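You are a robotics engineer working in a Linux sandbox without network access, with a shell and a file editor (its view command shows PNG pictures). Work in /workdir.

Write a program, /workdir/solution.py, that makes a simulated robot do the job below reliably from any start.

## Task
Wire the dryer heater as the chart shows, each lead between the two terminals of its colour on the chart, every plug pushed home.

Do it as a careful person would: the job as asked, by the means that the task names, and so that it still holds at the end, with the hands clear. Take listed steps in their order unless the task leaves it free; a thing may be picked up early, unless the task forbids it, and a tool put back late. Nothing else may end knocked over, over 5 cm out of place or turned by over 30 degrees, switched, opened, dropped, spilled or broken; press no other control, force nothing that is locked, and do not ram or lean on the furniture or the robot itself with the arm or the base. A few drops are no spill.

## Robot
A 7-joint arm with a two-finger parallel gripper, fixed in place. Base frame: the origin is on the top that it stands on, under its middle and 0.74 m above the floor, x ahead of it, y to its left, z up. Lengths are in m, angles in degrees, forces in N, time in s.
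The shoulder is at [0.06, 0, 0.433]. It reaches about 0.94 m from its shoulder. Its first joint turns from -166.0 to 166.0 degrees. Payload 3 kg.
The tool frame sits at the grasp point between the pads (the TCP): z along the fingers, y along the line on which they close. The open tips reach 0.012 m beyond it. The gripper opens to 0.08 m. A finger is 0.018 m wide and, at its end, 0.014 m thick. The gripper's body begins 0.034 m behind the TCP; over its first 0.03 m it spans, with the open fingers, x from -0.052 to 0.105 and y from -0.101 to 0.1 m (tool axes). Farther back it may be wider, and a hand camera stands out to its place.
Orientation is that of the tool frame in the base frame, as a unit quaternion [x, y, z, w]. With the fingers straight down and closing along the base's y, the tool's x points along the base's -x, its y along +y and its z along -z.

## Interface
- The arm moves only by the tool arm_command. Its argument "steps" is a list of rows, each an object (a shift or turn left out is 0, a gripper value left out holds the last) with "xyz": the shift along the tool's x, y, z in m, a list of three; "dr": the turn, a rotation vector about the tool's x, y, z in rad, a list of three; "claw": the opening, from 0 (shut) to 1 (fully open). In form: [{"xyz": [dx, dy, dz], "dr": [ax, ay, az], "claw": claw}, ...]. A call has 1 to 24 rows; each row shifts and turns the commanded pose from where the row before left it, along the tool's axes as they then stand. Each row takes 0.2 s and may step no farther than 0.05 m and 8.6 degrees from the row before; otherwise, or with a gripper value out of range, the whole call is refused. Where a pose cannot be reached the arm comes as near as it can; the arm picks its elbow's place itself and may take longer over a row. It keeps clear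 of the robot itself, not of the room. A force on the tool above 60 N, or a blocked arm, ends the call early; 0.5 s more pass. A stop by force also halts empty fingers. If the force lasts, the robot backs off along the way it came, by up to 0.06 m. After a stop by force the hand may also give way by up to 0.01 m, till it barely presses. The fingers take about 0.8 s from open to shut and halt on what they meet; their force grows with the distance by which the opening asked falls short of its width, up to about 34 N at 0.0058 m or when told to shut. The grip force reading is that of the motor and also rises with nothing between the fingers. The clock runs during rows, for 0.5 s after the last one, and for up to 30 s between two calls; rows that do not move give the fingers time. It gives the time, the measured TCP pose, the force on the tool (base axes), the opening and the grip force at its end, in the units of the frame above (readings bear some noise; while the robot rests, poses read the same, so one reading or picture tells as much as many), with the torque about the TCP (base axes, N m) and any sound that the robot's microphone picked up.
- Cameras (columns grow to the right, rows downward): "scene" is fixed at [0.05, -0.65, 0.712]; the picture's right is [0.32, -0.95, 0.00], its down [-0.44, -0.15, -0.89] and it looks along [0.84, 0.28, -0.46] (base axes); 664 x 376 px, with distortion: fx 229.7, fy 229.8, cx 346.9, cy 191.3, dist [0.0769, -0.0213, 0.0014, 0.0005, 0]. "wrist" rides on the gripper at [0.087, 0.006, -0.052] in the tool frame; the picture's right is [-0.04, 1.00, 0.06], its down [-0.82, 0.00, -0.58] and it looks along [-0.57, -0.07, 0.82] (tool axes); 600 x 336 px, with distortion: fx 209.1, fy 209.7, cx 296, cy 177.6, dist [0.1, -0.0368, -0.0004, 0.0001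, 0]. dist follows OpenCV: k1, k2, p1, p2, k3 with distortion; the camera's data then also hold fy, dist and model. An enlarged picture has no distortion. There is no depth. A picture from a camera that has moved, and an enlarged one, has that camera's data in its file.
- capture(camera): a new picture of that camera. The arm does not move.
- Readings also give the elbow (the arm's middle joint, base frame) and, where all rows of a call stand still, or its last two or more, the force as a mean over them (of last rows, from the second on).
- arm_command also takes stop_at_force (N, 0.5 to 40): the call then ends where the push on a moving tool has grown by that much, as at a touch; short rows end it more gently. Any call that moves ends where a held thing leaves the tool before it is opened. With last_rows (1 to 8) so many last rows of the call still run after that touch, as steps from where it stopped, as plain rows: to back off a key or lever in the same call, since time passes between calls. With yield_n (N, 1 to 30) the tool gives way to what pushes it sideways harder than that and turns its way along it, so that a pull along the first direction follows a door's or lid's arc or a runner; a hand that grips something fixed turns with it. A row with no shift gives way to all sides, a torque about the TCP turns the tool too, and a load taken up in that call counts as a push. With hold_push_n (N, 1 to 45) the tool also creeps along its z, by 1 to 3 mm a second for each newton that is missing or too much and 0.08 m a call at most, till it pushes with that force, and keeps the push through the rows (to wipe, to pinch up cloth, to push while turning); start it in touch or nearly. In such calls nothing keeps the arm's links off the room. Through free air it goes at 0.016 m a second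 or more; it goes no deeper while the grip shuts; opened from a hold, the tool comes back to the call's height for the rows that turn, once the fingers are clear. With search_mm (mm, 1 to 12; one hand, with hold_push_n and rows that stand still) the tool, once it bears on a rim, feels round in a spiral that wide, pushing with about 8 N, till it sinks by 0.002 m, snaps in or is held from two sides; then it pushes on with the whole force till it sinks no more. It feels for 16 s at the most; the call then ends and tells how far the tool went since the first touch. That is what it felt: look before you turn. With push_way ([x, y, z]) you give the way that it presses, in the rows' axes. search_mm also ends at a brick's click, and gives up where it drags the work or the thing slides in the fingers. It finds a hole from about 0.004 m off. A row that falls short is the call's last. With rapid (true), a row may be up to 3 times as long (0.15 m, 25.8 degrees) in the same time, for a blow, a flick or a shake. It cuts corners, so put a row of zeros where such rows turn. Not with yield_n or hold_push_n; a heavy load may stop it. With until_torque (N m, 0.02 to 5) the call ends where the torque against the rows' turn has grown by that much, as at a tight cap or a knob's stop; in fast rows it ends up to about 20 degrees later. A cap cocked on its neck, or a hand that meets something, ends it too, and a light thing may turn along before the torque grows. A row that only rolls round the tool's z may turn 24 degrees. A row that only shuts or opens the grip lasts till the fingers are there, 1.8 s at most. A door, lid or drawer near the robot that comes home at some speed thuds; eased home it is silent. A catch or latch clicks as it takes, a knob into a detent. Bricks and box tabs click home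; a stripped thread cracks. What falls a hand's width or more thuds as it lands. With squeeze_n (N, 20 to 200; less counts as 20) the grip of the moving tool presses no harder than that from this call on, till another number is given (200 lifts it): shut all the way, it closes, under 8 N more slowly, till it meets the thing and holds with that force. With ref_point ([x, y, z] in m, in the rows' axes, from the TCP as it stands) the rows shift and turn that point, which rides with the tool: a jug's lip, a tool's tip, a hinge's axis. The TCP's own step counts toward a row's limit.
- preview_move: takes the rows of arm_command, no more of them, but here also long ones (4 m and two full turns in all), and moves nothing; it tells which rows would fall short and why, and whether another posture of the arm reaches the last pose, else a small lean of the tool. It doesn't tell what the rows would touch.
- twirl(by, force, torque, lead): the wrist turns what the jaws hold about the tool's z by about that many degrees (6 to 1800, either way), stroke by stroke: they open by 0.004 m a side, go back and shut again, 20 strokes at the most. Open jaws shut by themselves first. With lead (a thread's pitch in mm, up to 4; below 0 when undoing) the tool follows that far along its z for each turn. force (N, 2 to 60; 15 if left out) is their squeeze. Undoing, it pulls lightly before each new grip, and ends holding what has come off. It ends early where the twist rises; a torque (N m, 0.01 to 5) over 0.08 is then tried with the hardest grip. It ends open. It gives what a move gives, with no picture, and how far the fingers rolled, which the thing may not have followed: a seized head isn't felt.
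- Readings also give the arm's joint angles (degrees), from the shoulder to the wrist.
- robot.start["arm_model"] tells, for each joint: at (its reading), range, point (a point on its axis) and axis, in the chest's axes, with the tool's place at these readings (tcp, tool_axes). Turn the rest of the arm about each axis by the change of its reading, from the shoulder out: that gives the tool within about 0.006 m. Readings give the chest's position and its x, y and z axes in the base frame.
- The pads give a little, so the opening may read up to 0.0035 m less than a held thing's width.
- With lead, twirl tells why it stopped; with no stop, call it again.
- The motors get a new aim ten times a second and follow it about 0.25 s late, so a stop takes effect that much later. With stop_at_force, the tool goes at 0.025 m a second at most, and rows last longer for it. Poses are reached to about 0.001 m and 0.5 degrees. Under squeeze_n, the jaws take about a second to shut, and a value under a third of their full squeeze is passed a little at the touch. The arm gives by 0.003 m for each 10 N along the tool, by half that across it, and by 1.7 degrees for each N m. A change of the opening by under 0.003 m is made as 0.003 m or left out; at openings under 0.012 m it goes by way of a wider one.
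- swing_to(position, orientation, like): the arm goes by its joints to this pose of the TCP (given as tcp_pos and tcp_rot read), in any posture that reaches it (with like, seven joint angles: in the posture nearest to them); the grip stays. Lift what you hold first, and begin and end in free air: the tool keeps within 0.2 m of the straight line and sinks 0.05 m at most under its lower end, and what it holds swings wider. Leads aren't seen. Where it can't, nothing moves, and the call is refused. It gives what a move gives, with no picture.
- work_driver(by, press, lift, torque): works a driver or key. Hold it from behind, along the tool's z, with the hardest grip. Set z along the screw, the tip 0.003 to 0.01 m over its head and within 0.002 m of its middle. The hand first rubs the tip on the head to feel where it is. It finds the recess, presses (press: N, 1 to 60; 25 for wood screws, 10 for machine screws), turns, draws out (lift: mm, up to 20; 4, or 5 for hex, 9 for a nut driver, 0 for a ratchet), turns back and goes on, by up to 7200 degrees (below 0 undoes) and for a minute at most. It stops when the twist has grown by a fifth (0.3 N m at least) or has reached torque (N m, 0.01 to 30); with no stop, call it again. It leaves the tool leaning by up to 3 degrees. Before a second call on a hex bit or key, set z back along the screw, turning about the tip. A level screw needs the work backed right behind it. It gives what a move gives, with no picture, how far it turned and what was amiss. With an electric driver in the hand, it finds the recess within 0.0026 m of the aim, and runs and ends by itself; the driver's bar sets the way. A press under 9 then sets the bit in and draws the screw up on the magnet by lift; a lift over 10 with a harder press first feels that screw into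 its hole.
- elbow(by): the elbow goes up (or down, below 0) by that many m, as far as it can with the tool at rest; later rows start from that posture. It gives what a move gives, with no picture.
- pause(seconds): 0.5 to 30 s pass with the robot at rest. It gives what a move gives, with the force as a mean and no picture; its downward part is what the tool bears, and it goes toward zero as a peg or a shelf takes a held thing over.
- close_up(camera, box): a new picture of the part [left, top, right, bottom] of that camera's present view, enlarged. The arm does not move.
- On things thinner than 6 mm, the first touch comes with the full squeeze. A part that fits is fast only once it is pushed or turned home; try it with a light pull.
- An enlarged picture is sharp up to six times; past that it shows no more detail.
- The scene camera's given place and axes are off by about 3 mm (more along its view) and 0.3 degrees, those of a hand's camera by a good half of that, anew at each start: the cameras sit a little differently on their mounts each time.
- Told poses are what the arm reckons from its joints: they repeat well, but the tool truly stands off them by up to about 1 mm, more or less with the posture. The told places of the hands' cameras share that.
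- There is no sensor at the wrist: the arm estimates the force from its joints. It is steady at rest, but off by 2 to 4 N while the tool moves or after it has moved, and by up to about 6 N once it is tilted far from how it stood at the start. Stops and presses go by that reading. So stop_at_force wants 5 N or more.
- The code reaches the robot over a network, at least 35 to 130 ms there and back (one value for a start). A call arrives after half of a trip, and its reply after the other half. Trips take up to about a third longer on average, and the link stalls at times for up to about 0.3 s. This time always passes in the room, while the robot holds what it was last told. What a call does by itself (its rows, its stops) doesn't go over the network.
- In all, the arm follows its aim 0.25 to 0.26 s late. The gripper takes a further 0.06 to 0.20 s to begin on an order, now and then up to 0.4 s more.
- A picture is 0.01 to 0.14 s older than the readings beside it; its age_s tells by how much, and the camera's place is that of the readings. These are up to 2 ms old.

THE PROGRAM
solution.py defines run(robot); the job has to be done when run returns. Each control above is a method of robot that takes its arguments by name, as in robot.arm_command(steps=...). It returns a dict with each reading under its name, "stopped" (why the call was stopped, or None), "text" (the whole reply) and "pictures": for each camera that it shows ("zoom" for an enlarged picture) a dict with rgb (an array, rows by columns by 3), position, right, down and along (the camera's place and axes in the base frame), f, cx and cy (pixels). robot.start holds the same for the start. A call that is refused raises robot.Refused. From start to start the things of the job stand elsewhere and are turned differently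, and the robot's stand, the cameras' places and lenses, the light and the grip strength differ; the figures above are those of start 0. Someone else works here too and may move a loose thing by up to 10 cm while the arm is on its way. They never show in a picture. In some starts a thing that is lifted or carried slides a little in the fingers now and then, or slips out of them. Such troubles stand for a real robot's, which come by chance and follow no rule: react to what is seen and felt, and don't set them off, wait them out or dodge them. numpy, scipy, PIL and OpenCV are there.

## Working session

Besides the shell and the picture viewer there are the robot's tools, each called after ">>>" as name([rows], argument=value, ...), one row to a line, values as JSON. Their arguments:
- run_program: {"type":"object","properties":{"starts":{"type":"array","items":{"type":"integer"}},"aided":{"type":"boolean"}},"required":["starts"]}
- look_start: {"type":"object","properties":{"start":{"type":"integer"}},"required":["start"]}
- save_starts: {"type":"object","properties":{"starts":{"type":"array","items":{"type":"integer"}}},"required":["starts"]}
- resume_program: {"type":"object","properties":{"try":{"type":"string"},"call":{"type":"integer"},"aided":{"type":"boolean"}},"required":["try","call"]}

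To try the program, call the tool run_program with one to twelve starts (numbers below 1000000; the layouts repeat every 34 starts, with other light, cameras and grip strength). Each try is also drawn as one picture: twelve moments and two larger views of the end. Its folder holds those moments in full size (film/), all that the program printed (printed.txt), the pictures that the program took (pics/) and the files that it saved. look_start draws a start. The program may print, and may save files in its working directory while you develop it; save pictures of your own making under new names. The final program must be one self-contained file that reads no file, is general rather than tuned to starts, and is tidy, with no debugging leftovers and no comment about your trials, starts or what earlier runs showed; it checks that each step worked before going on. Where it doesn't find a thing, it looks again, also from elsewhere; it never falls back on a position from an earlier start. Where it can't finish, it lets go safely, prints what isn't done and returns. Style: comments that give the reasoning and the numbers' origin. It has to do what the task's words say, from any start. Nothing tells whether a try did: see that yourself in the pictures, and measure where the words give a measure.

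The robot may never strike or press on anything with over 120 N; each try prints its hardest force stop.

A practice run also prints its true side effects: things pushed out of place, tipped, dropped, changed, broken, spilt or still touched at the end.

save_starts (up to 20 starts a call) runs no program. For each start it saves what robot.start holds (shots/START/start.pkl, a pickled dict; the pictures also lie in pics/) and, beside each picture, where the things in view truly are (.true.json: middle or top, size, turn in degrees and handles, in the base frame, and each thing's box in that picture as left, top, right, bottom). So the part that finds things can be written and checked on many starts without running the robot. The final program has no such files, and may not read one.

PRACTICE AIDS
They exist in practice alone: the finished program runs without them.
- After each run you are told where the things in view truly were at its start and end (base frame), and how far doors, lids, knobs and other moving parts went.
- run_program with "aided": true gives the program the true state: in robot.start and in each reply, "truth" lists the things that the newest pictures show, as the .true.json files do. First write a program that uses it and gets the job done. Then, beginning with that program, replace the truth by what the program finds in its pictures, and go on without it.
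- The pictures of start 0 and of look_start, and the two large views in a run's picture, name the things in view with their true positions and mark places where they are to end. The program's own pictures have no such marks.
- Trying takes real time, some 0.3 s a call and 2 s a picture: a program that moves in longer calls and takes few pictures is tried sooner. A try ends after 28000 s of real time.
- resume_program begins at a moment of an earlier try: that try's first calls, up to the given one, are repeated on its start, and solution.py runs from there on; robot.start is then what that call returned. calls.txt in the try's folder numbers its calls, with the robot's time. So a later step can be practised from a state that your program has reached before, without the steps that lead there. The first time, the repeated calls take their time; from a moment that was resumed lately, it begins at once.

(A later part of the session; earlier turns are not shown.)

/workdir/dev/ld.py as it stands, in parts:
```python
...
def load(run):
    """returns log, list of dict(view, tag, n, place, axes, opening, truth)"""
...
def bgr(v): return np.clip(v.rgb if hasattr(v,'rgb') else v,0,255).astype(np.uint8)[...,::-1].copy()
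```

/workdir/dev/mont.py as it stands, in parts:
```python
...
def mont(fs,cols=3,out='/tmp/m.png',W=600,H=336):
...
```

View /tmp/m.png

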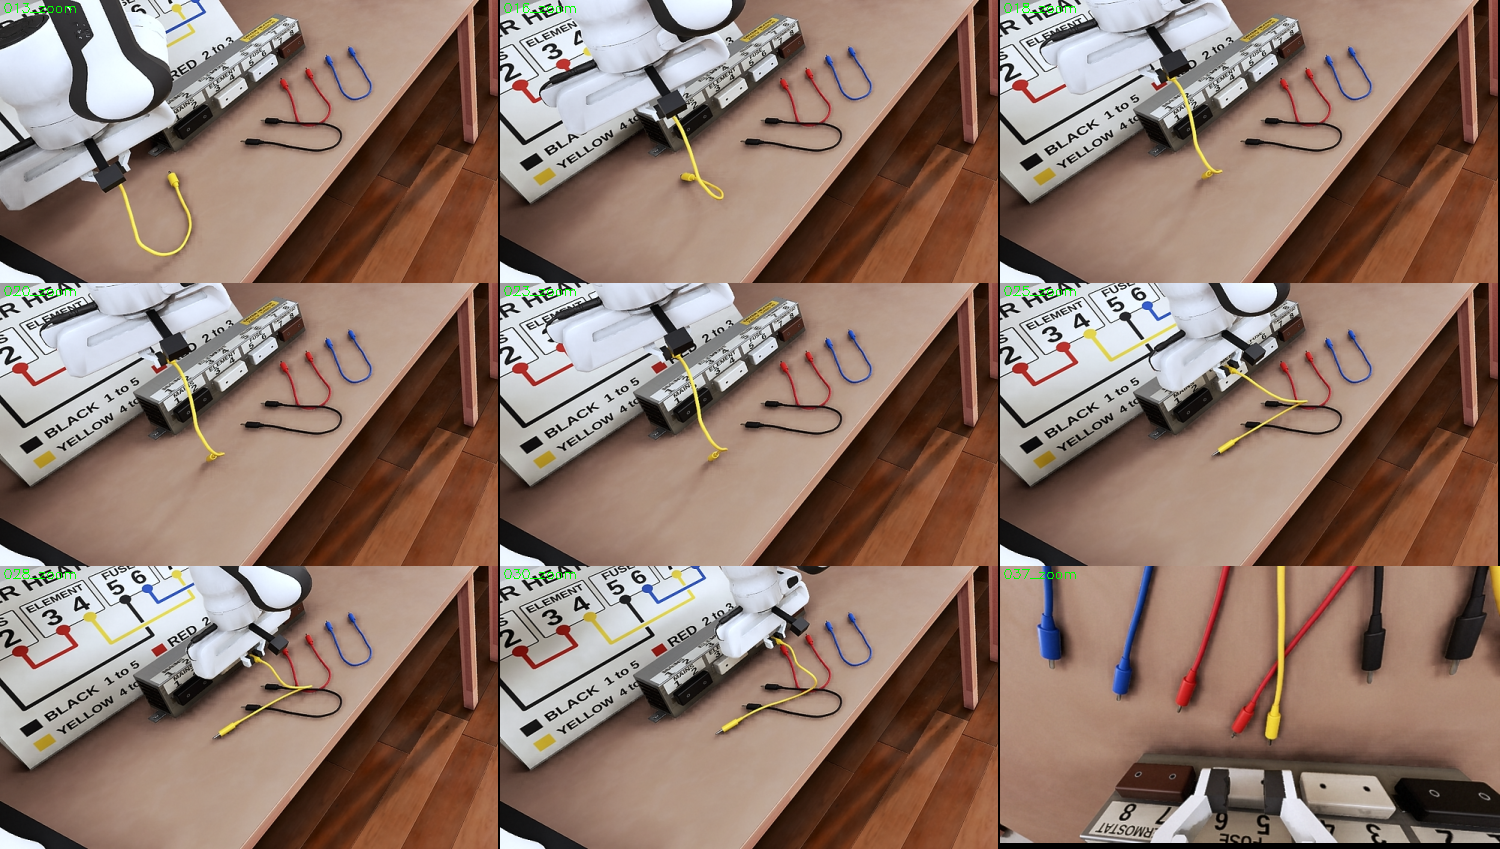

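```bash
cd /workdir && ls dev runs && cat dev/p1_core.py dev/p2_arm.py
```

```text
dev:
all.py
ld.py
lib0.py
lib1.py
mont.py
p1_core.py
p2_arm.py
p3_find.py
rec.py
t_fing.py
tri.py
x1.py
x2.py

runs:
002_start1
005_start0
006_start0
007_start0
008_start0
009_start0
010_start0
011_start0
011_start5
011_start9
012_start0
013_start0
014_start0
"""Wire the dryer heater: read the chart, then push each lead's two plugs into their sockets.

Everything is measured with the hand's camera, as the arm often stands in the scene camera's way.
Lengths are in metres (MM turns millimetres into them), angles in degrees, forces in newtons.
"""
import itertools

import cv2
import numpy as np
from scipy import ndimage
from scipy.optimize import least_squares, minimize
from scipy.spatial.transform import Rotation

MM = 0.001
UP = np.array([0.0, 0.0, 1.0])

# The parts' shapes, as measured in enlarged pictures. Their size varies by some percent, so they
# are multiplied by a scale that is measured on the row of sockets.
# Heater frame: origin on the bench under the middle of that row, x from socket 1 to socket 8,
# y into the heater, z up.
BLOCK_X = np.array([-123.2, -41.1, 41.1, 123.2]) * MM
SOCKET_X = (BLOCK_X[:, None] + np.array([-16.85, 16.85]) * MM).ravel()
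SOCKET_Z = 41.5 * MM
HEATER_TOP = 88 * MM
PLUG_RADIUS = 5.6 * MM
BARREL, PIN, BOOT = 24.5 * MM, 12.7 * MM, 10 * MM
CORD_RADIUS = 2 * MM


class Stuck(Exception):
    """The job cannot go on."""


# ---------------------------------------------------------------- geometry and pictures

def unit(v):
    v = np.asarray(v, float)
    return v / np.linalg.norm(v, axis=-1, keepdims=True)


def heading(yaw):
    return np.array([np.cos(np.radians(yaw)), np.sin(np.radians(yaw)), 0.0])


def yaw_of(v):
    return float(np.degrees(np.arctan2(v[1], v[0])))


def wrap(angle):
    return (angle + 180) % 360 - 180


def tool_axes(yaw, lean=0.0):
    """The hand facing along `yaw`, its camera at the rear, the fingertips `lean` degrees ahead."""
    ahead, t = heading(yaw), np.radians(lean)
    z = ahead * np.sin(t) - UP * np.cos(t)
    x = -ahead * np.cos(t) - UP * np.sin(t)
    return np.column_stack([x, np.cross(z, x), z])


def lattice(origin, a, a_steps, b, b_steps):
    """Points of a plane, as a picture: columns run along `a`, rows along `b`."""
    return (origin + np.asarray(a_steps)[None, :, None] * a
            + np.asarray(b_steps)[:, None, None] * b)


def corners(box):
    return np.array(list(itertools.product(*box)), float)


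def smooth(image, sigma):
    return cv2.GaussianBlur(np.asarray(image, np.float32), (0, 0), sigma)


class View:
    """A picture with its camera. `hidden` are convex sets of points that block the sight."""

    def __init__(self, picture, shift=0.0, hidden=()):
        self.rgb = np.asarray(picture["rgb"], np.float32)
        self.place = np.asarray(picture["position"], float) + shift
        self.axes = np.array([picture[k] for k in ("right", "down", "along")], float)
        self.focal = np.array([picture["f"], picture.get("fy", picture["f"])], float)
        self.centre = np.array([picture["cx"], picture["cy"]], float)
        self.dist = np.asarray(picture.get("dist", np.zeros(5)), float)
        self.size = np.array(self.rgb.shape[1::-1])
        self.clear = np.ones(self.rgb.shape[:2], np.uint8)
        for points in hidden:
            hull = cv2.convexHull(self.project(points, limit=False).astype(np.int32))
            cv2.fillConvexPoly(self.clear, hull, 0)

    def project(self, points, limit=True):
        local = (np.asarray(points) - self.place) @ self.axes.T
        depth = np.maximum(local[..., 2], MM)
        x, y = local[..., 0] / depth, local[..., 1] / depth
        if self.dist.any():
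            # The lens polynomial folds back beyond the picture's corners, so it is held there.
            k1, k2, p1, p2, k3 = self.dist
            r2 = np.minimum(x * x + y * y, np.sum((self.size / 2 / self.focal) ** 2))
            gain = 1 + r2 * (k1 + r2 * (k2 + r2 * k3))
            x, y = (x * gain + 2 * p1 * x * y + p2 * (r2 + 2 * x * x),
                    y * gain + 2 * p2 * x * y + p1 * (r2 + 2 * y * y))
        pixels = np.clip(np.stack([x, y], -1) * self.focal + self.centre, -2e4, 2e4)
        return np.where((depth[..., None] > MM) | (not limit), pixels, -2e4)

    def sample(self, points):
        """The colours at these points of the room, and whether each is in sight."""
        pixels = self.project(points).astype(np.float32)
        shape = pixels.shape[:-1]
        pixels = pixels.reshape(-1, shape[-1], 2)
        rgb = cv2.remap(self.rgb, pixels, None, cv2.INTER_LINEAR, borderMode=cv2.BORDER_REPLICATE)
        seen = cv2.remap(self.clear, pixels, None, cv2.INTER_NEAREST)
        return rgb.reshape(shape + (3,)), seen.reshape(shape) > 0


# ---------------------------------------------------------------- the arm

FULL_OPENING = 0.08
FINGER_TIP = 11.0 * MM       # how far the fingers reach beyond the TCP, by touch
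PAD_HALF = 9 * MM            # half a finger's width
FINGER_THICK = 14 * MM
SHOULDER = np.array([0.06, 0.0, 0.433])


def finger_shapes(opening):
    """Each finger's tip and its slanting shank as corner points in tool axes, with some margin."""
    shapes = []
    for side in (-1, 1):
        tip = corners([(-11, 11), (-1.5, 16), (-9, 14)])
        root = corners([(-13, 13), (12, 29), (-38, -24)])
        shank = np.vstack([corners([(-12, 12), (5, 18), (-5,)]), root])
        shapes += [(part * MM + [0, opening / 2, 0]) * [1, side, 1] for part in (tip, shank)]
    return shapes


class Kinematics:
    """The arm's joints, to choose a posture: left to itself the arm winds up against its stops."""

    def __init__(self, start):
        model, chest = start["arm_model"], np.array(start["chest position"])
        self.at, self.range = np.array(model["at"]), np.array(model["range"]).T
        self.points = np.array(model["point"] + [model["tcp"]]) + chest
        self.hinges = unit(model["axis"])
        self.tool = Rotation.from_quat(start["tcp_rot"]).as_matrix()

    def forward(self, joints):
        """For many postures: the places of the joints and the TCP, the joint axes, the tool axes."""
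        turn = np.tile(np.eye(3), (len(joints), 1, 1))
        places, hinges = [turn @ self.points[0]], []
        for k, angle in enumerate(np.radians(joints - self.at).T):
            hinges.append(turn @ self.hinges[k])
            turn = turn @ Rotation.from_rotvec(angle[:, None] * self.hinges[k]).as_matrix()
            places.append(places[-1] + turn @ (self.points[k + 1] - self.points[k]))
        return np.stack(places, 1), np.stack(hinges, 1), turn @ self.tool

    def solve(self, joints, place, axes):
        """From each posture the nearest one with this tool pose, and its cost (inf: none)."""
        low, high = self.range
        for _ in range(30):
            joints = np.clip(joints, low + 2, high - 2)
            places, hinges, tool = self.forward(joints)
            # A radian counts as 0.3 m.
            twist = Rotation.from_matrix(axes @ tool.transpose(0, 2, 1)).as_rotvec()
            error = np.hstack([place - places[:, 7], 0.3 * twist])
            rates = np.dstack([np.cross(hinges, places[:, 7:] - places[:, :7]), 0.3 * hinges])
            damped = rates.transpose(0, 2, 1) @ rates + 2e-4 * np.eye(6)
            step = np.degrees(rates @ np.linalg.solve(damped, error[..., None]))[..., 0]
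            joints = joints + step / np.maximum(np.abs(step).max(1, keepdims=True) / 25, 1)
        margin = np.minimum(joints - low, high - joints)
        elbow, wrist = places[:, 3], places[:, 5]
        # The robot refuses a wrist within about 0.2 m of its column; a high elbow clears the chart.
        cost = ((np.maximum(25 - margin, 0) ** 2).sum(1) / 100 + (joints[:, 2] / 70) ** 2
                + (joints[:, 4] / 120) ** 2 + (np.maximum(0.55 - elbow[:, 2], 0) / 0.08) ** 2
                + (np.maximum(0.28 - np.hypot(*(wrist - SHOULDER)[:, :2].T), 0) / 0.025) ** 2)
        return joints, np.where(np.linalg.norm(error, axis=1) < MM, cost, np.inf)

    def posture(self, poses):
        """The posture at the first pose from which the others are best reached, and its cost."""
        place, axes = poses[0]
        arm = yaw_of(place - SHOULDER)
        twist = yaw_of(axes[:, 1]) - 90 - arm
        joints = np.array([[arm - swivel, 35, swivel, 130, roll, 20, wrap(45 - twist - roll) - 45]
                           for swivel in (-30, 0, 30) for roll in range(-150, 151, 30)], float)
        first, cost = self.solve(joints, place, axes)
        joints = first
        for pose in poses[1:]:
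            joints, here = self.solve(joints, *pose)
            cost = np.maximum(cost, here)
        return first[cost.argmin()], cost.min()


class Arm:
    """Moves in the base frame, and pictures from the hand's camera."""

    def __init__(self, robot):
        self.robot = robot
        self.heard = ""
        self.kinematics = Kinematics(robot.start)
        self.note(robot.start)
        camera = robot.start["pictures"]["wrist"]
        self.lens = camera
        self.camera_place = self.axes.T @ (camera["position"] - self.place)
        self.camera_axes = np.array([camera[k] for k in ("right", "down", "along")]) @ self.axes
        self.camera_error = np.zeros(3)

    def note(self, reply):
        self.place = np.array(reply["tcp_pos"], float)
        self.axes = Rotation.from_quat(reply["tcp_rot"]).as_matrix()
        self.force = np.array(reply["force"], float)
        self.opening = reply["grip_width"]
        self.joints = np.array(reply["joint angles"], float)
        self.stopped = reply["stopped"]
        self.heard += str(reply.get("heard", ""))

    def command(self, rows, **options):
        """Runs the rows; False if they were stopped."""
        for first in range(0, len(rows), 24):
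            self.note(self.robot.arm_command(steps=rows[first:first + 24], **options))
            if self.stopped:
                return False
        return True

    @staticmethod
    def path(start, start_axes, goal, goal_axes, step):
        """Rows along a straight line. The hand turns the way round that its last joint allows."""
        def split(place, axes):
            # That joint's range is centred 45 degrees to the left of the arm's own direction.
            arm = yaw_of(place - SHOULDER) + 45
            yaw = arm + wrap(yaw_of(axes[:, 1]) - 90 - arm)
            return yaw, Rotation.from_matrix(tool_axes(yaw).T @ axes)

        (yaw0, lean0), (yaw1, lean1) = split(start, start_axes), split(goal, goal_axes)
        change = (lean0.inv() * lean1).as_rotvec()
        turn = abs(yaw1 - yaw0) + np.degrees(np.linalg.norm(change))
        count = int(max(np.linalg.norm(goal - start) / step, turn / 8)) + 1
        rows, before = [], start_axes
        for part in np.arange(1, count + 1) / count:
            lean = lean0 * Rotation.from_rotvec(change * part)
            axes = tool_axes(yaw0 + (yaw1 - yaw0) * part) @ lean.as_matrix()
            rows.append({"xyz": (before.T @ (goal - start) / count).tolist(),
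                         "dr": Rotation.from_matrix(before.T @ axes).as_rotvec().tolist()})
            before = axes
        return rows

    def move(self, goal, axes=None, step=0.04, **options):
        axes = self.axes if axes is None else axes
        return self.command(self.path(self.place, self.axes, goal, axes, step), **options)

    def shift(self, by, step=0.04, **options):
        return self.move(self.place + by, None, step, **options)

    def swing(self, place, axes, joints):
        """Goes by the joints to this pose and posture; False if the robot finds no way."""
        try:
            self.note(self.robot.swing_to(
                position=place.tolist(), like=joints.tolist(),
                orientation=Rotation.from_matrix(axes).as_quat().tolist()))
        except self.robot.Refused:
            return False
        return not self.stopped

    def reaches(self, poses):
        """Whether the arm could go through these (place, axes) from where it stands."""
        rows, last = [], (self.place, self.axes)
        for pose in poses:
            rows += self.path(*last, *pose, step=0.04)
            last = pose
        return "would fall short" not in self.robot.preview_move(steps=rows)

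    def grip(self, opening):
        self.command([{"claw": float(np.clip(opening / FULL_OPENING, 0, 1))}, {}])

    def settle(self):
        """The arm creeps for a moment after a move, and a picture is older than its pose."""
        self.note(self.robot.pause(seconds=0.5))

    def looking_pose(self, target, yaw, dip, distance):
        """The tool pose that puts the camera `distance` from `target`, looking down by `dip`."""
        along = self.camera_axes[2]
        axes = tool_axes(yaw, 90 - dip - np.degrees(np.arctan2(-along[0], along[2])))
        sight = heading(yaw) * np.cos(np.radians(dip)) - UP * np.sin(np.radians(dip))
        return target - sight * distance - axes @ self.camera_place, axes

    def as_view(self, picture):
        body = corners([(-0.02, 0.022), (-0.105, 0.105), (-0.06, -0.033)])
        hidden = [self.place + shape @ self.axes.T for shape in finger_shapes(self.opening) + [body]]
        return View(picture, self.axes @ self.camera_error, hidden)

    def picture(self):
        return self.as_view(self.robot.capture(camera="wrist")["pictures"]["wrist"])

    def close_up(self, points):
        """An enlarged picture of the part of the view that holds these points."""
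        right, down, along = self.camera_axes @ self.axes.T
        whole = View(dict(self.lens, position=self.place + self.axes @ self.camera_place,
                          right=right, down=down, along=along), self.axes @ self.camera_error)
        pixels = np.clip(whole.project(points), 0, whole.size)
        middle = (pixels.min(0) + pixels.max(0)) / 2
        half = whole.size / 2 * np.clip(max(np.ptp(pixels, axis=0) / whole.size), 1 / 6, 1)
        middle = np.clip(middle, half, whole.size - half)
        box = [int(round(v)) for v in (*(middle - half), *(middle + half))]
        return self.as_view(self.robot.close_up(camera="wrist", box=box)["pictures"]["zoom"])
```

```bash
cd /workdir && cat dev/p3_find.py dev/rec.py dev/ld.py dev/mont.py
```

```text
# ---------------------------------------------------------------- the heater

class Heater:
    def __init__(self, origin, yaw, scale=1.0):
        self.origin, self.yaw, self.scale = np.asarray(origin, float), yaw, scale
        self.inward = heading(yaw)
        self.right = np.cross(self.inward, UP)
        self.axes = np.array([self.right, self.inward, UP])

    def at(self, x, y, z):
        return self.origin + np.array([x, y, z]) @ self.axes

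    def local(self, points):
        return (points - self.origin) @ self.axes.T

    def socket(self, index):
        return self.at(SOCKET_X[index] * self.scale, 0, SOCKET_Z * self.scale)


def lid_cues(rgb):
    """Brightness and yellowness, as logarithms, so that light and colour cast only shift them."""
    log = np.log(smooth(rgb, 0.6) + 12)
    return log[..., 0] + log[..., 1], log[..., 1] - log[..., 2]


def lid_pattern(cell):
    """The heater's lid (336 x 72 mm): grey, with a lettered white strip and a yellow plate."""
    lid = np.full((72, 336, 3), 135, np.float32)
    lid[1:30] = 215
    lid[41:66, 224:319] = 190, 170, 65
    for middle, half in zip(BLOCK_X / MM + 168, (20, 30, 16, 35)):
        lid[20:29, int(middle - half):int(middle + half)] = 140
    for middle in SOCKET_X / MM + 168:
        lid[3:18, int(middle - 4):int(middle + 5)] = 110
    size = round(336 * MM / cell), round(72 * MM / cell)
    return lid_cues(cv2.resize(lid, size, interpolation=cv2.INTER_AREA))


def match_lid(view, middle, reach, yaws, cell, scales=(1.02,)):
    """The best likeness (-1 to 1) of the lid within `reach` of `middle`, and the heater there."""
    pattern = lid_pattern(cell)
    window = np.full(pattern[0].shape, 1 / pattern[0].size, np.float32)
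    best = -1.0, None
    for yaw, scale in itertools.product(yaws, scales):
        frame = Heater([middle[0], middle[1], -5 * MM], yaw, scale)
        xs = np.arange(-reach - 0.168, reach + 0.168, cell) * scale
        ys = np.arange(-reach - 0.036, reach + 0.036, cell) * scale
        rgb, seen = view.sample(lattice(frame.at(0, 0, HEATER_TOP * scale),
                                        frame.right, xs, frame.inward, ys))
        score = sum(cv2.matchTemplate(cue, wanted, cv2.TM_CCOEFF_NORMED)
                    for cue, wanted in zip(lid_cues(rgb), pattern)) / 2
        score[cv2.matchTemplate(seen.astype(np.float32), window, cv2.TM_CCORR) < 0.8] = -1
        row, column = np.unravel_index(score.argmax(), score.shape)
        if score[row, column] > best[0]:
            # The lid's front edge lies 22 mm behind the sockets.
            origin = frame.at(xs[column] + (168 * MM - cell / 2) * scale,
                              ys[row] - (22 * MM + cell / 2) * scale, 0)
            best = float(score[row, column]), Heater(origin, yaw, scale)
    return best


def ring_score(grey, cell):
    """High where a dark hole (radius 1.7 mm) lies within a brighter metal ring (2.3 mm)."""
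    steps = np.arange(-round(3 * MM / cell), round(3 * MM / cell) + 1) * cell
    radius = np.hypot(steps, steps[:, None])
    quarter = (np.arctan2(steps[:, None], steps) // (np.pi / 2)) % 4
    log = np.log(grey + 15)

    def mean(where):
        return cv2.filter2D(log, -1, where.astype(np.float32) / where.sum())

    ring = (radius > 1.9 * MM) & (radius < 2.7 * MM)
    return np.min([mean(ring & (quarter == q)) for q in range(4)], 0) - mean(radius < 1.3 * MM)


def find_ring(view, heater, expected, reach):
    """The middle of the socket near `expected`, in the plane of the blocks' faces, or None."""
    cell = 0.25 * MM
    steps = np.arange(-reach - 3 * MM, reach + 3 * MM, cell)
    points = lattice(expected, heater.right, steps, UP, steps)
    rgb, seen = view.sample(points)
    score = ring_score(rgb.mean(-1), cell) * ndimage.minimum_filter(seen, 21, mode="constant")
    peak = np.unravel_index(score.argmax(), score.shape)
    if score[peak] < 0.2:
        return None
    # The true middle is the point about which the picture is most nearly round.
    angles = np.radians(np.arange(0, 360, 15))[:, None]
    spokes = (np.arange(0.4, 3.5, 0.3)[:, None, None] * MM
              * (np.cos(angles) * heater.right + np.sin(angles) * UP))
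    plane = np.array([heater.right, UP]) * MM

    def unevenness(offset):
        grey = view.sample(points[peak] + offset @ plane + spokes)[0].mean(-1)
        return grey.var(1).mean() / (grey.var() + 1e-6)

    fit = minimize(unevenness, [0, 0], method="Nelder-Mead", options={
        "initial_simplex": [[0, 0], [0.3, 0], [0, 0.3]], "xatol": 0.02, "fatol": 0.01})
    return points[peak] + fit.x @ plane if fit.fun < 0.4 else None


def find_rings(view, heater):
    """The sockets of a roughly known heater in one picture: {index: point on its line of sight}."""
    cell = 0.5 * MM
    xs, zs = np.arange(-0.19, 0.19, cell), np.arange(-0.035, 0.035, cell)
    middle = heater.at(0, 0, SOCKET_Z * heater.scale)
    rgb, seen = view.sample(lattice(middle, heater.right, xs, UP, zs))
    score = np.clip(ring_score(rgb.mean(-1), cell), 0, 0.5) * seen
    score = cv2.dilate(score, np.ones((7, 7), np.uint8))
    best, found = 0, None
    for scale, slope in itertools.product(np.arange(0.9, 1.16, 0.01), np.arange(-0.05, 0.051, 0.01)):
        # The row as a whole is sought within 22 mm (44 cells), so that no letter passes for a hole.
        x, z = SOCKET_X * scale, SOCKET_X * slope
        cells = zip(np.searchsorted(zs, z), np.searchsorted(xs, x))
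        total = sum(score[r - 44:r + 45, c - 44:c + 45] for r, c in cells)
        if total.max() > best:
            best = total.max()
            row, column = np.argwhere(total == best).mean(0)
            found = x + (column - 44) * cell, z + (row - 44) * cell
    rings = {index: find_ring(view, heater, middle + x * heater.right + z * UP, 4 * MM)
             for index, (x, z) in enumerate(zip(*found))} if found else {}
    return {index: ring for index, ring in rings.items() if ring is not None}



# ---- development recorder
import pickle as _pickle, traceback as _tb, time as _time
np.set_printoptions(precision=4, suppress=True, linewidth=200)
_LOG = []; _TXT = []
def dbg(*a): _TXT.append(' '.join(str(x) for x in a))
def keep(name, v): _LOG.append({'call': 'keep', 'name': name, 'value': v})
class _Rec:
    def __init__(s, r): s.r = r; s.start = r.start; s.Refused = r.Refused; s.n = 0; _LOG.append({'call': 'start', 'n': 0, 'reply': dict(r.start)})
    def __getattr__(s, name):
        def f(**k):
            s.n += 1
            o = getattr(s.r, name)(**k)
            _LOG.append({'call': name, 'n': s.n, 'args': k, 'reply': dict(o)})
            if 'tcp_pos' in o and name != 'pause':
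                dbg(f'   #{s.n}', name[:5], len(k.get('steps', [])), o['time'], o['tcp_pos'], o['force'], o['grip_width'], [int(j) for j in o['joint angles']], o.get('heard', ''), (o['stopped'] or '')[:90])
            elif name != 'pause': dbg(f'   #{s.n}', name, o['text'][:150] if name == 'preview_move' else '')
            return o
        return f
_run = run
def run(robot):
    t = _time.time()
    try: _run(_Rec(robot))
    except Exception: print(_tb.format_exc()[-900:])
    print('real', round(_time.time() - t), 'cpu', round(_time.process_time()))
    for e in _LOG:
        if 'reply' in e:
            e['reply']['pictures'] = {c: dict(p, rgb=cv2.imencode('.png', p['rgb'])[1]) for c, p in e['reply'].get('pictures', {}).items()}
    _pickle.dump(_LOG, open('log.pkl', 'wb')); open('dbg.txt', 'w').write('\n'.join(_TXT) + '\n')
import sys,pickle,glob,time,os;sys.path.insert(0,'/workdir/dev')
from mont import mont
exec(compile(''.join(open(f).read() for f in sorted(glob.glob('/workdir/dev/p[0-9]*.py'))),'/workdir/dev/all.py','exec'))
open('/workdir/dev/all.py','w').write(''.join(open(f).read() for f in sorted(glob.glob('/workdir/dev/p[0-9]*.py'))))
np.set_printoptions(precision=2,suppress=True,linewidth=200)
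class _R: pass
def load(run):
    """returns log, list of dict(view, tag, n, place, axes, opening, truth)"""
    L=pickle.load(open(f'/workdir/runs/{run}/log.pkl','rb'))
    for e in L:
        if 'reply' in e:
            for p in e['reply']['pictures'].values(): p['rgb']=cv2.imdecode(p['rgb'],1)
    r=_R();r.start=L[0]['reply'];arm=Arm(r);V=[];tag=(None,None);K={}
    for e in L[1:]:
        if e['call']=='keep':
            tag=(e['name'],e['value']);K[e['name']]=e['value']
            if e['name']=='camera_error': arm.camera_error=e['value']
            continue
        o=e['reply']
        if 'tcp_pos' in o: arm.note(o)
        for p in o['pictures'].values():
            V.append(dict(view=arm.as_view(p),pic=p,tag=tag[0],val=tag[1],n=e['n'],place=arm.place,axes=arm.axes,opening=arm.opening,truth=o.get('truth'),K=dict(K),joints=arm.joints,where=e.get('where')))
    return L,V
def bgr(v): return np.clip(v.rgb if hasattr(v,'rgb') else v,0,255).astype(np.uint8)[...,::-1].copy()
import sys,cv2,numpy as np
def mont(fs,cols=3,out='/tmp/m.png',W=600,H=336):
    ims=[]
    for f in fs:
        im=cv2.imread(f) if isinstance(f,str) else f
        s=min(W/im.shape[1],H/im.shape[0]); im=cv2.resize(im,None,fx=s,fy=s,interpolation=cv2.INTER_AREA if s<1 else cv2.INTER_CUBIC)[:H,:W]
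        if im.ndim==2: im=np.dstack([im]*3)
        c=np.zeros((H,W,3),np.uint8); c[:im.shape[0],:im.shape[1]]=im
        if isinstance(f,str): cv2.putText(c,f.split('/')[-1][:-4],(3,12),0,.45,(0,255,0),1)
        ims.append(c)
    while len(ims)%cols: ims.append(np.zeros((H,W,3),np.uint8))
    cv2.imwrite(out,np.vstack([np.hstack(ims[i:i+cols]) for i in range(0,len(ims),cols)]))
if __name__=='__main__':
    mont(sys.argv[2:],int(sys.argv[1]))
```

```bash
cd /workdir && cat dev/t_fing.py dev/x1.py dev/x2.py
```

```text
exec(open('/workdir/dev/ld.py').read())
def edgefit(F,kind):
    def score(p,gap):
        a,t,dy=p;tot=0
        for f in F:
            for side in(-1,1):
                u=np.linspace(-1,1,12);y=side*(f['opening']/2/MM+t)+dy
                P=np.stack([a+0*u,y+0*u,2.5+3*u],-1) if kind==1 else np.stack([5*u,y+0*u,a+0*u],-1)
                W=lambda Q:f['view'].sample(f['place']+(Q*MM)@f['axes'].T)[0].mean(-1)
                tot+=np.mean([np.sqrt(W(P+[0,side*g,0]))-np.sqrt(W(P-[0,side*g,0])) for g in gap])
        return -tot
    a0,t0=(9,9.3) if kind==1 else (-7,7.5)
    best=min(((score((a0+da,t0,dy),(.3,.6,.9)),(a0+da,t0,dy)) for da in np.arange(-5,5.1,1) for dy in np.arange(-4,4.1,.5)))
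    r=minimize(score,best[1],args=((.1,.2,.3,.4),),method='Nelder-Mead',options={'initial_simplex':np.array(best[1])+np.vstack([np.zeros(3),np.eye(3)*.4])})
    return r.x,r.fun
def ba(V,h,delta):
    obs=[(v,k,p) for v in V if v['tag']=='rings' for k,p in find_rings(v['view'],h).items()]
    def res(x):
        hh=Heater(h.origin+x[:3]*MM,h.yaw+x[3],x[4]);d=(x[5:8] if delta is None else delta)*MM
        return np.concatenate([np.cross(hh.socket(k)-v['view'].place-v['axes']@d,unit(p-v['view'].place))/MM for v,k,p in obs]+[x[5:]/20])
    r=least_squares(res,[0,0,0,0,1,0,0,0]);x=r.x
    return Heater(h.origin+x[:3]*MM,h.yaw+x[3],x[4]),x[5:],np.sqrt(np.mean(r.fun**2)*3),len(obs)
A=[]
for r in sys.argv[1:]:
    L,V=load(r.split('/')[-1]);F=[v for v in V if v['tag']=='fingers']
    e1,s1=edgefit(F,1);e3,s3=edgefit(F,3);h=Heater(*F[0]['K']['h'])
    d=np.array([9-e1[0],-(e1[2]+e3[2])/2,-7-e3[0]])
    h1,d1,r1,n=ba(V,h,None);h2,_,r2,_=ba(V,h,d)
    T=[t for t in V[-1]['truth'] if 'plug' in t['name']]
    print(r.split('start')[-1],e1,e3,'d',d,'ba',d1,n,round(r1,2),round(r2,2),h2.origin/MM,round(h2.yaw,1),round(h2.scale,3),np.median([t['foot_top_z'][0] for t in T]),T[0]['size'][2])
    A.append(np.r_[e1,e3,d1])
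print(np.mean(A,0),np.std(A,0))
def run(robot):
    arm=Arm(robot)
    cands=[match_lid(v,arm.place,.6,range(0,360,4),6*MM) for v in (View(robot.start['pictures']['scene']),arm.as_view(robot.start['pictures']['wrist']))]
    az=yaw_of(arm.place-SHOULDER)
    arm.shift(UP*max(0,.36-arm.place[2]))
    if max(c[0] for c in cands)<.8:
        arm.move(*arm.looking_pose(SHOULDER*[1,1,0]+heading(az)*.42,az,85,.46)); arm.settle()
        cands.append(match_lid(arm.picture(),arm.place,.6,range(0,360,4),6*MM))
    print([round(c[0],2) for c in cands])
    h=max(cands,key=lambda c:c[0])[1]; keep('h',(h.origin,h.yaw,h.scale))
    arm.move(*arm.looking_pose(h.at(0,.2,.14),h.yaw,35,.45)); arm.settle()
    keep('chart',0); arm.close_up(h.origin+corners([(-.36,.36),(.2,),(.05,.25)])@h.axes)
    row=h.origin+corners([(-.17,.17),(0,),(.02,.06)])@h.axes
    for x,yaw,dip,dist in [(0,0,40,.25),(-.02,-25,50,.25),(.02,25,50,.25)]:
        arm.move(*arm.looking_pose(h.at(x,0,.04),h.yaw+yaw,dip,dist)); arm.settle()
        keep('rings',0); v=arm.close_up(row); print(len(find_rings(v,h)),end=' ')
    arm.move(*arm.looking_pose(h.at(0,-.13,0),h.yaw,90,.42)); arm.settle()
    for w in (.08,.012):
        arm.grip(w); keep('fingers',w)
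        arm.close_up(arm.place+corners([(-.01,.01),(-w/2-.014,w/2+.014),(-.01,.012)])@arm.axes.T)
    for x in (-.3,0,.3):
        keep('survey',x); arm.close_up(h.origin+corners([(x-.17,x+.17),(-.32,.04),(0,)])@h.axes)
    T=[t for t in robot.capture(camera='wrist')['truth'] if 'plug' in t['name']]
    bad=[]
    for t in T:
        yaw=h.yaw+wrap(2*(t['yaw']+90-h.yaw))/2
        P=np.array(t['centre']);R=tool_axes(yaw);G=P+UP*.12
        rows=[{'xyz':(arm.axes.T@(G-arm.place)).tolist(),'dr':Rotation.from_matrix(arm.axes.T@R).as_rotvec().tolist()},{'xyz':[0,0,.113]}]
        o=robot.preview_move(steps=rows)
        if 'would fall short' in o: print('\n',t['name'],P[:2],round(wrap(yaw-yaw_of(P-SHOULDER))),o['text'][18:200],end='')
def run(robot):
    arm=Arm(robot); h=Heater([.5296,.0958,0],87.1,1.003)
    def shot(c='yellow'):
        o=robot.close_up(camera='scene',box=[60,216,340,376])
        print([(t['centre'],t['yaw'],t['tilt']) for t in o['truth'] if t['name']==c+' plug'])
    P=np.array([.264,.086,.0055])-heading(71)*.003;R=tool_axes(71,0);az=yaw_of(P-SHOULDER);rel=71-az
    G=np.array([.45,-.02,.25]);arm.move(G,R)
    q,c=arm.kinematics.posture([(P+UP*.15,R),(P,R)]);print(q,c,arm.swing(P+UP*.15,R,q),arm.joints)
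    print(arm.reaches([(P,R),(P+UP*.06,R),(h.socket(3)-h.inward*.04,tool_axes(87))]))
    arm.grip(.022);arm.move(P+UP*.12,R);arm.move(P+UP*.02,R);arm.move(P,R,step=.003,stop_at_force=6);print(arm.place,arm.joints)
    arm.shift(UP*.0005);arm.grip(0);print(arm.opening)
    arm.shift(UP*.08);shot()
    arm.move(np.array([.33,0,.2]),R,step=.02);shot()
    arm.move(np.array([.4,0,.36]),R,step=.02);shot();arm.note(robot.pause(seconds=3));shot()
    arm.move(np.array([.38,0,.26]),R,step=.01);shot()
    arm.move(np.array([.45,0.04,.12]),tool_axes(87),step=.01);shot()
    arm.move(h.socket(3)-h.inward*.04+UP*.007,step=.01);shot()
    arm.move(h.socket(6)-h.inward*.04+UP*.007,step=.01);shot()
    arm.move(h.socket(6)-h.inward*.08-UP*.02,step=.01);arm.grip(.02);arm.shift(UP*.1)
    arm.move(*arm.looking_pose(h.at(0,-.11,0),h.yaw,90,.42)); arm.settle()
    arm.close_up(h.origin+corners([(-.3,.3),(-.28,.02),(0,)])@h.axes)
```

View /workdir/start0/pics/000_scene.png

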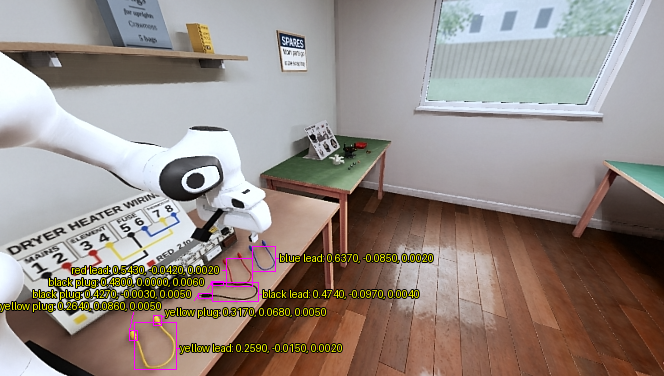

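```bash
cd /workdir && cat > /tmp/a.py <<'E'
exec(open('/workdir/dev/ld.py').read())
ims=[]
for s in (0,9):
    L,V=load(f'011_start{s}')
    ims+=[bgr(v['view']) for v in V if v['tag'] in('chart','survey')]+[bgr(v['view']) for v in V if v['tag'] in('rings',)][:1]+[bgr(v['view']) for v in V if v['tag'] in('fingers',)][1:]
    print(len(ims),[ (v['tag'],v['view'].rgb.shape) for v in V])
mont(ims,3,W=600,H=336)
E
python3 /tmp/a.py
```

```text
7 [(None, (336, 600, 3)), ('chart', (332, 600, 3)), ('rings', (332, 600, 3)), ('rings', (332, 600, 3)), ('rings', (332, 600, 3)), ('fingers', (332, 600, 3)), ('fingers', (332, 600, 3)), ('survey', (332, 600, 3)), ('survey', (332, 600, 3)), ('survey', (332, 600, 3)), ('survey', (336, 600, 3))]
14 [('chart', (332, 600, 3)), ('rings', (332, 600, 3)), ('rings', (332, 600, 3)), ('rings', (332, 600, 3)), ('fingers', (332, 600, 3)), ('fingers', (332, 600, 3)), ('survey', (332, 600, 3)), ('survey', (332, 600, 3)), ('survey', (332, 600, 3)), ('survey', (336, 600, 3))]
```

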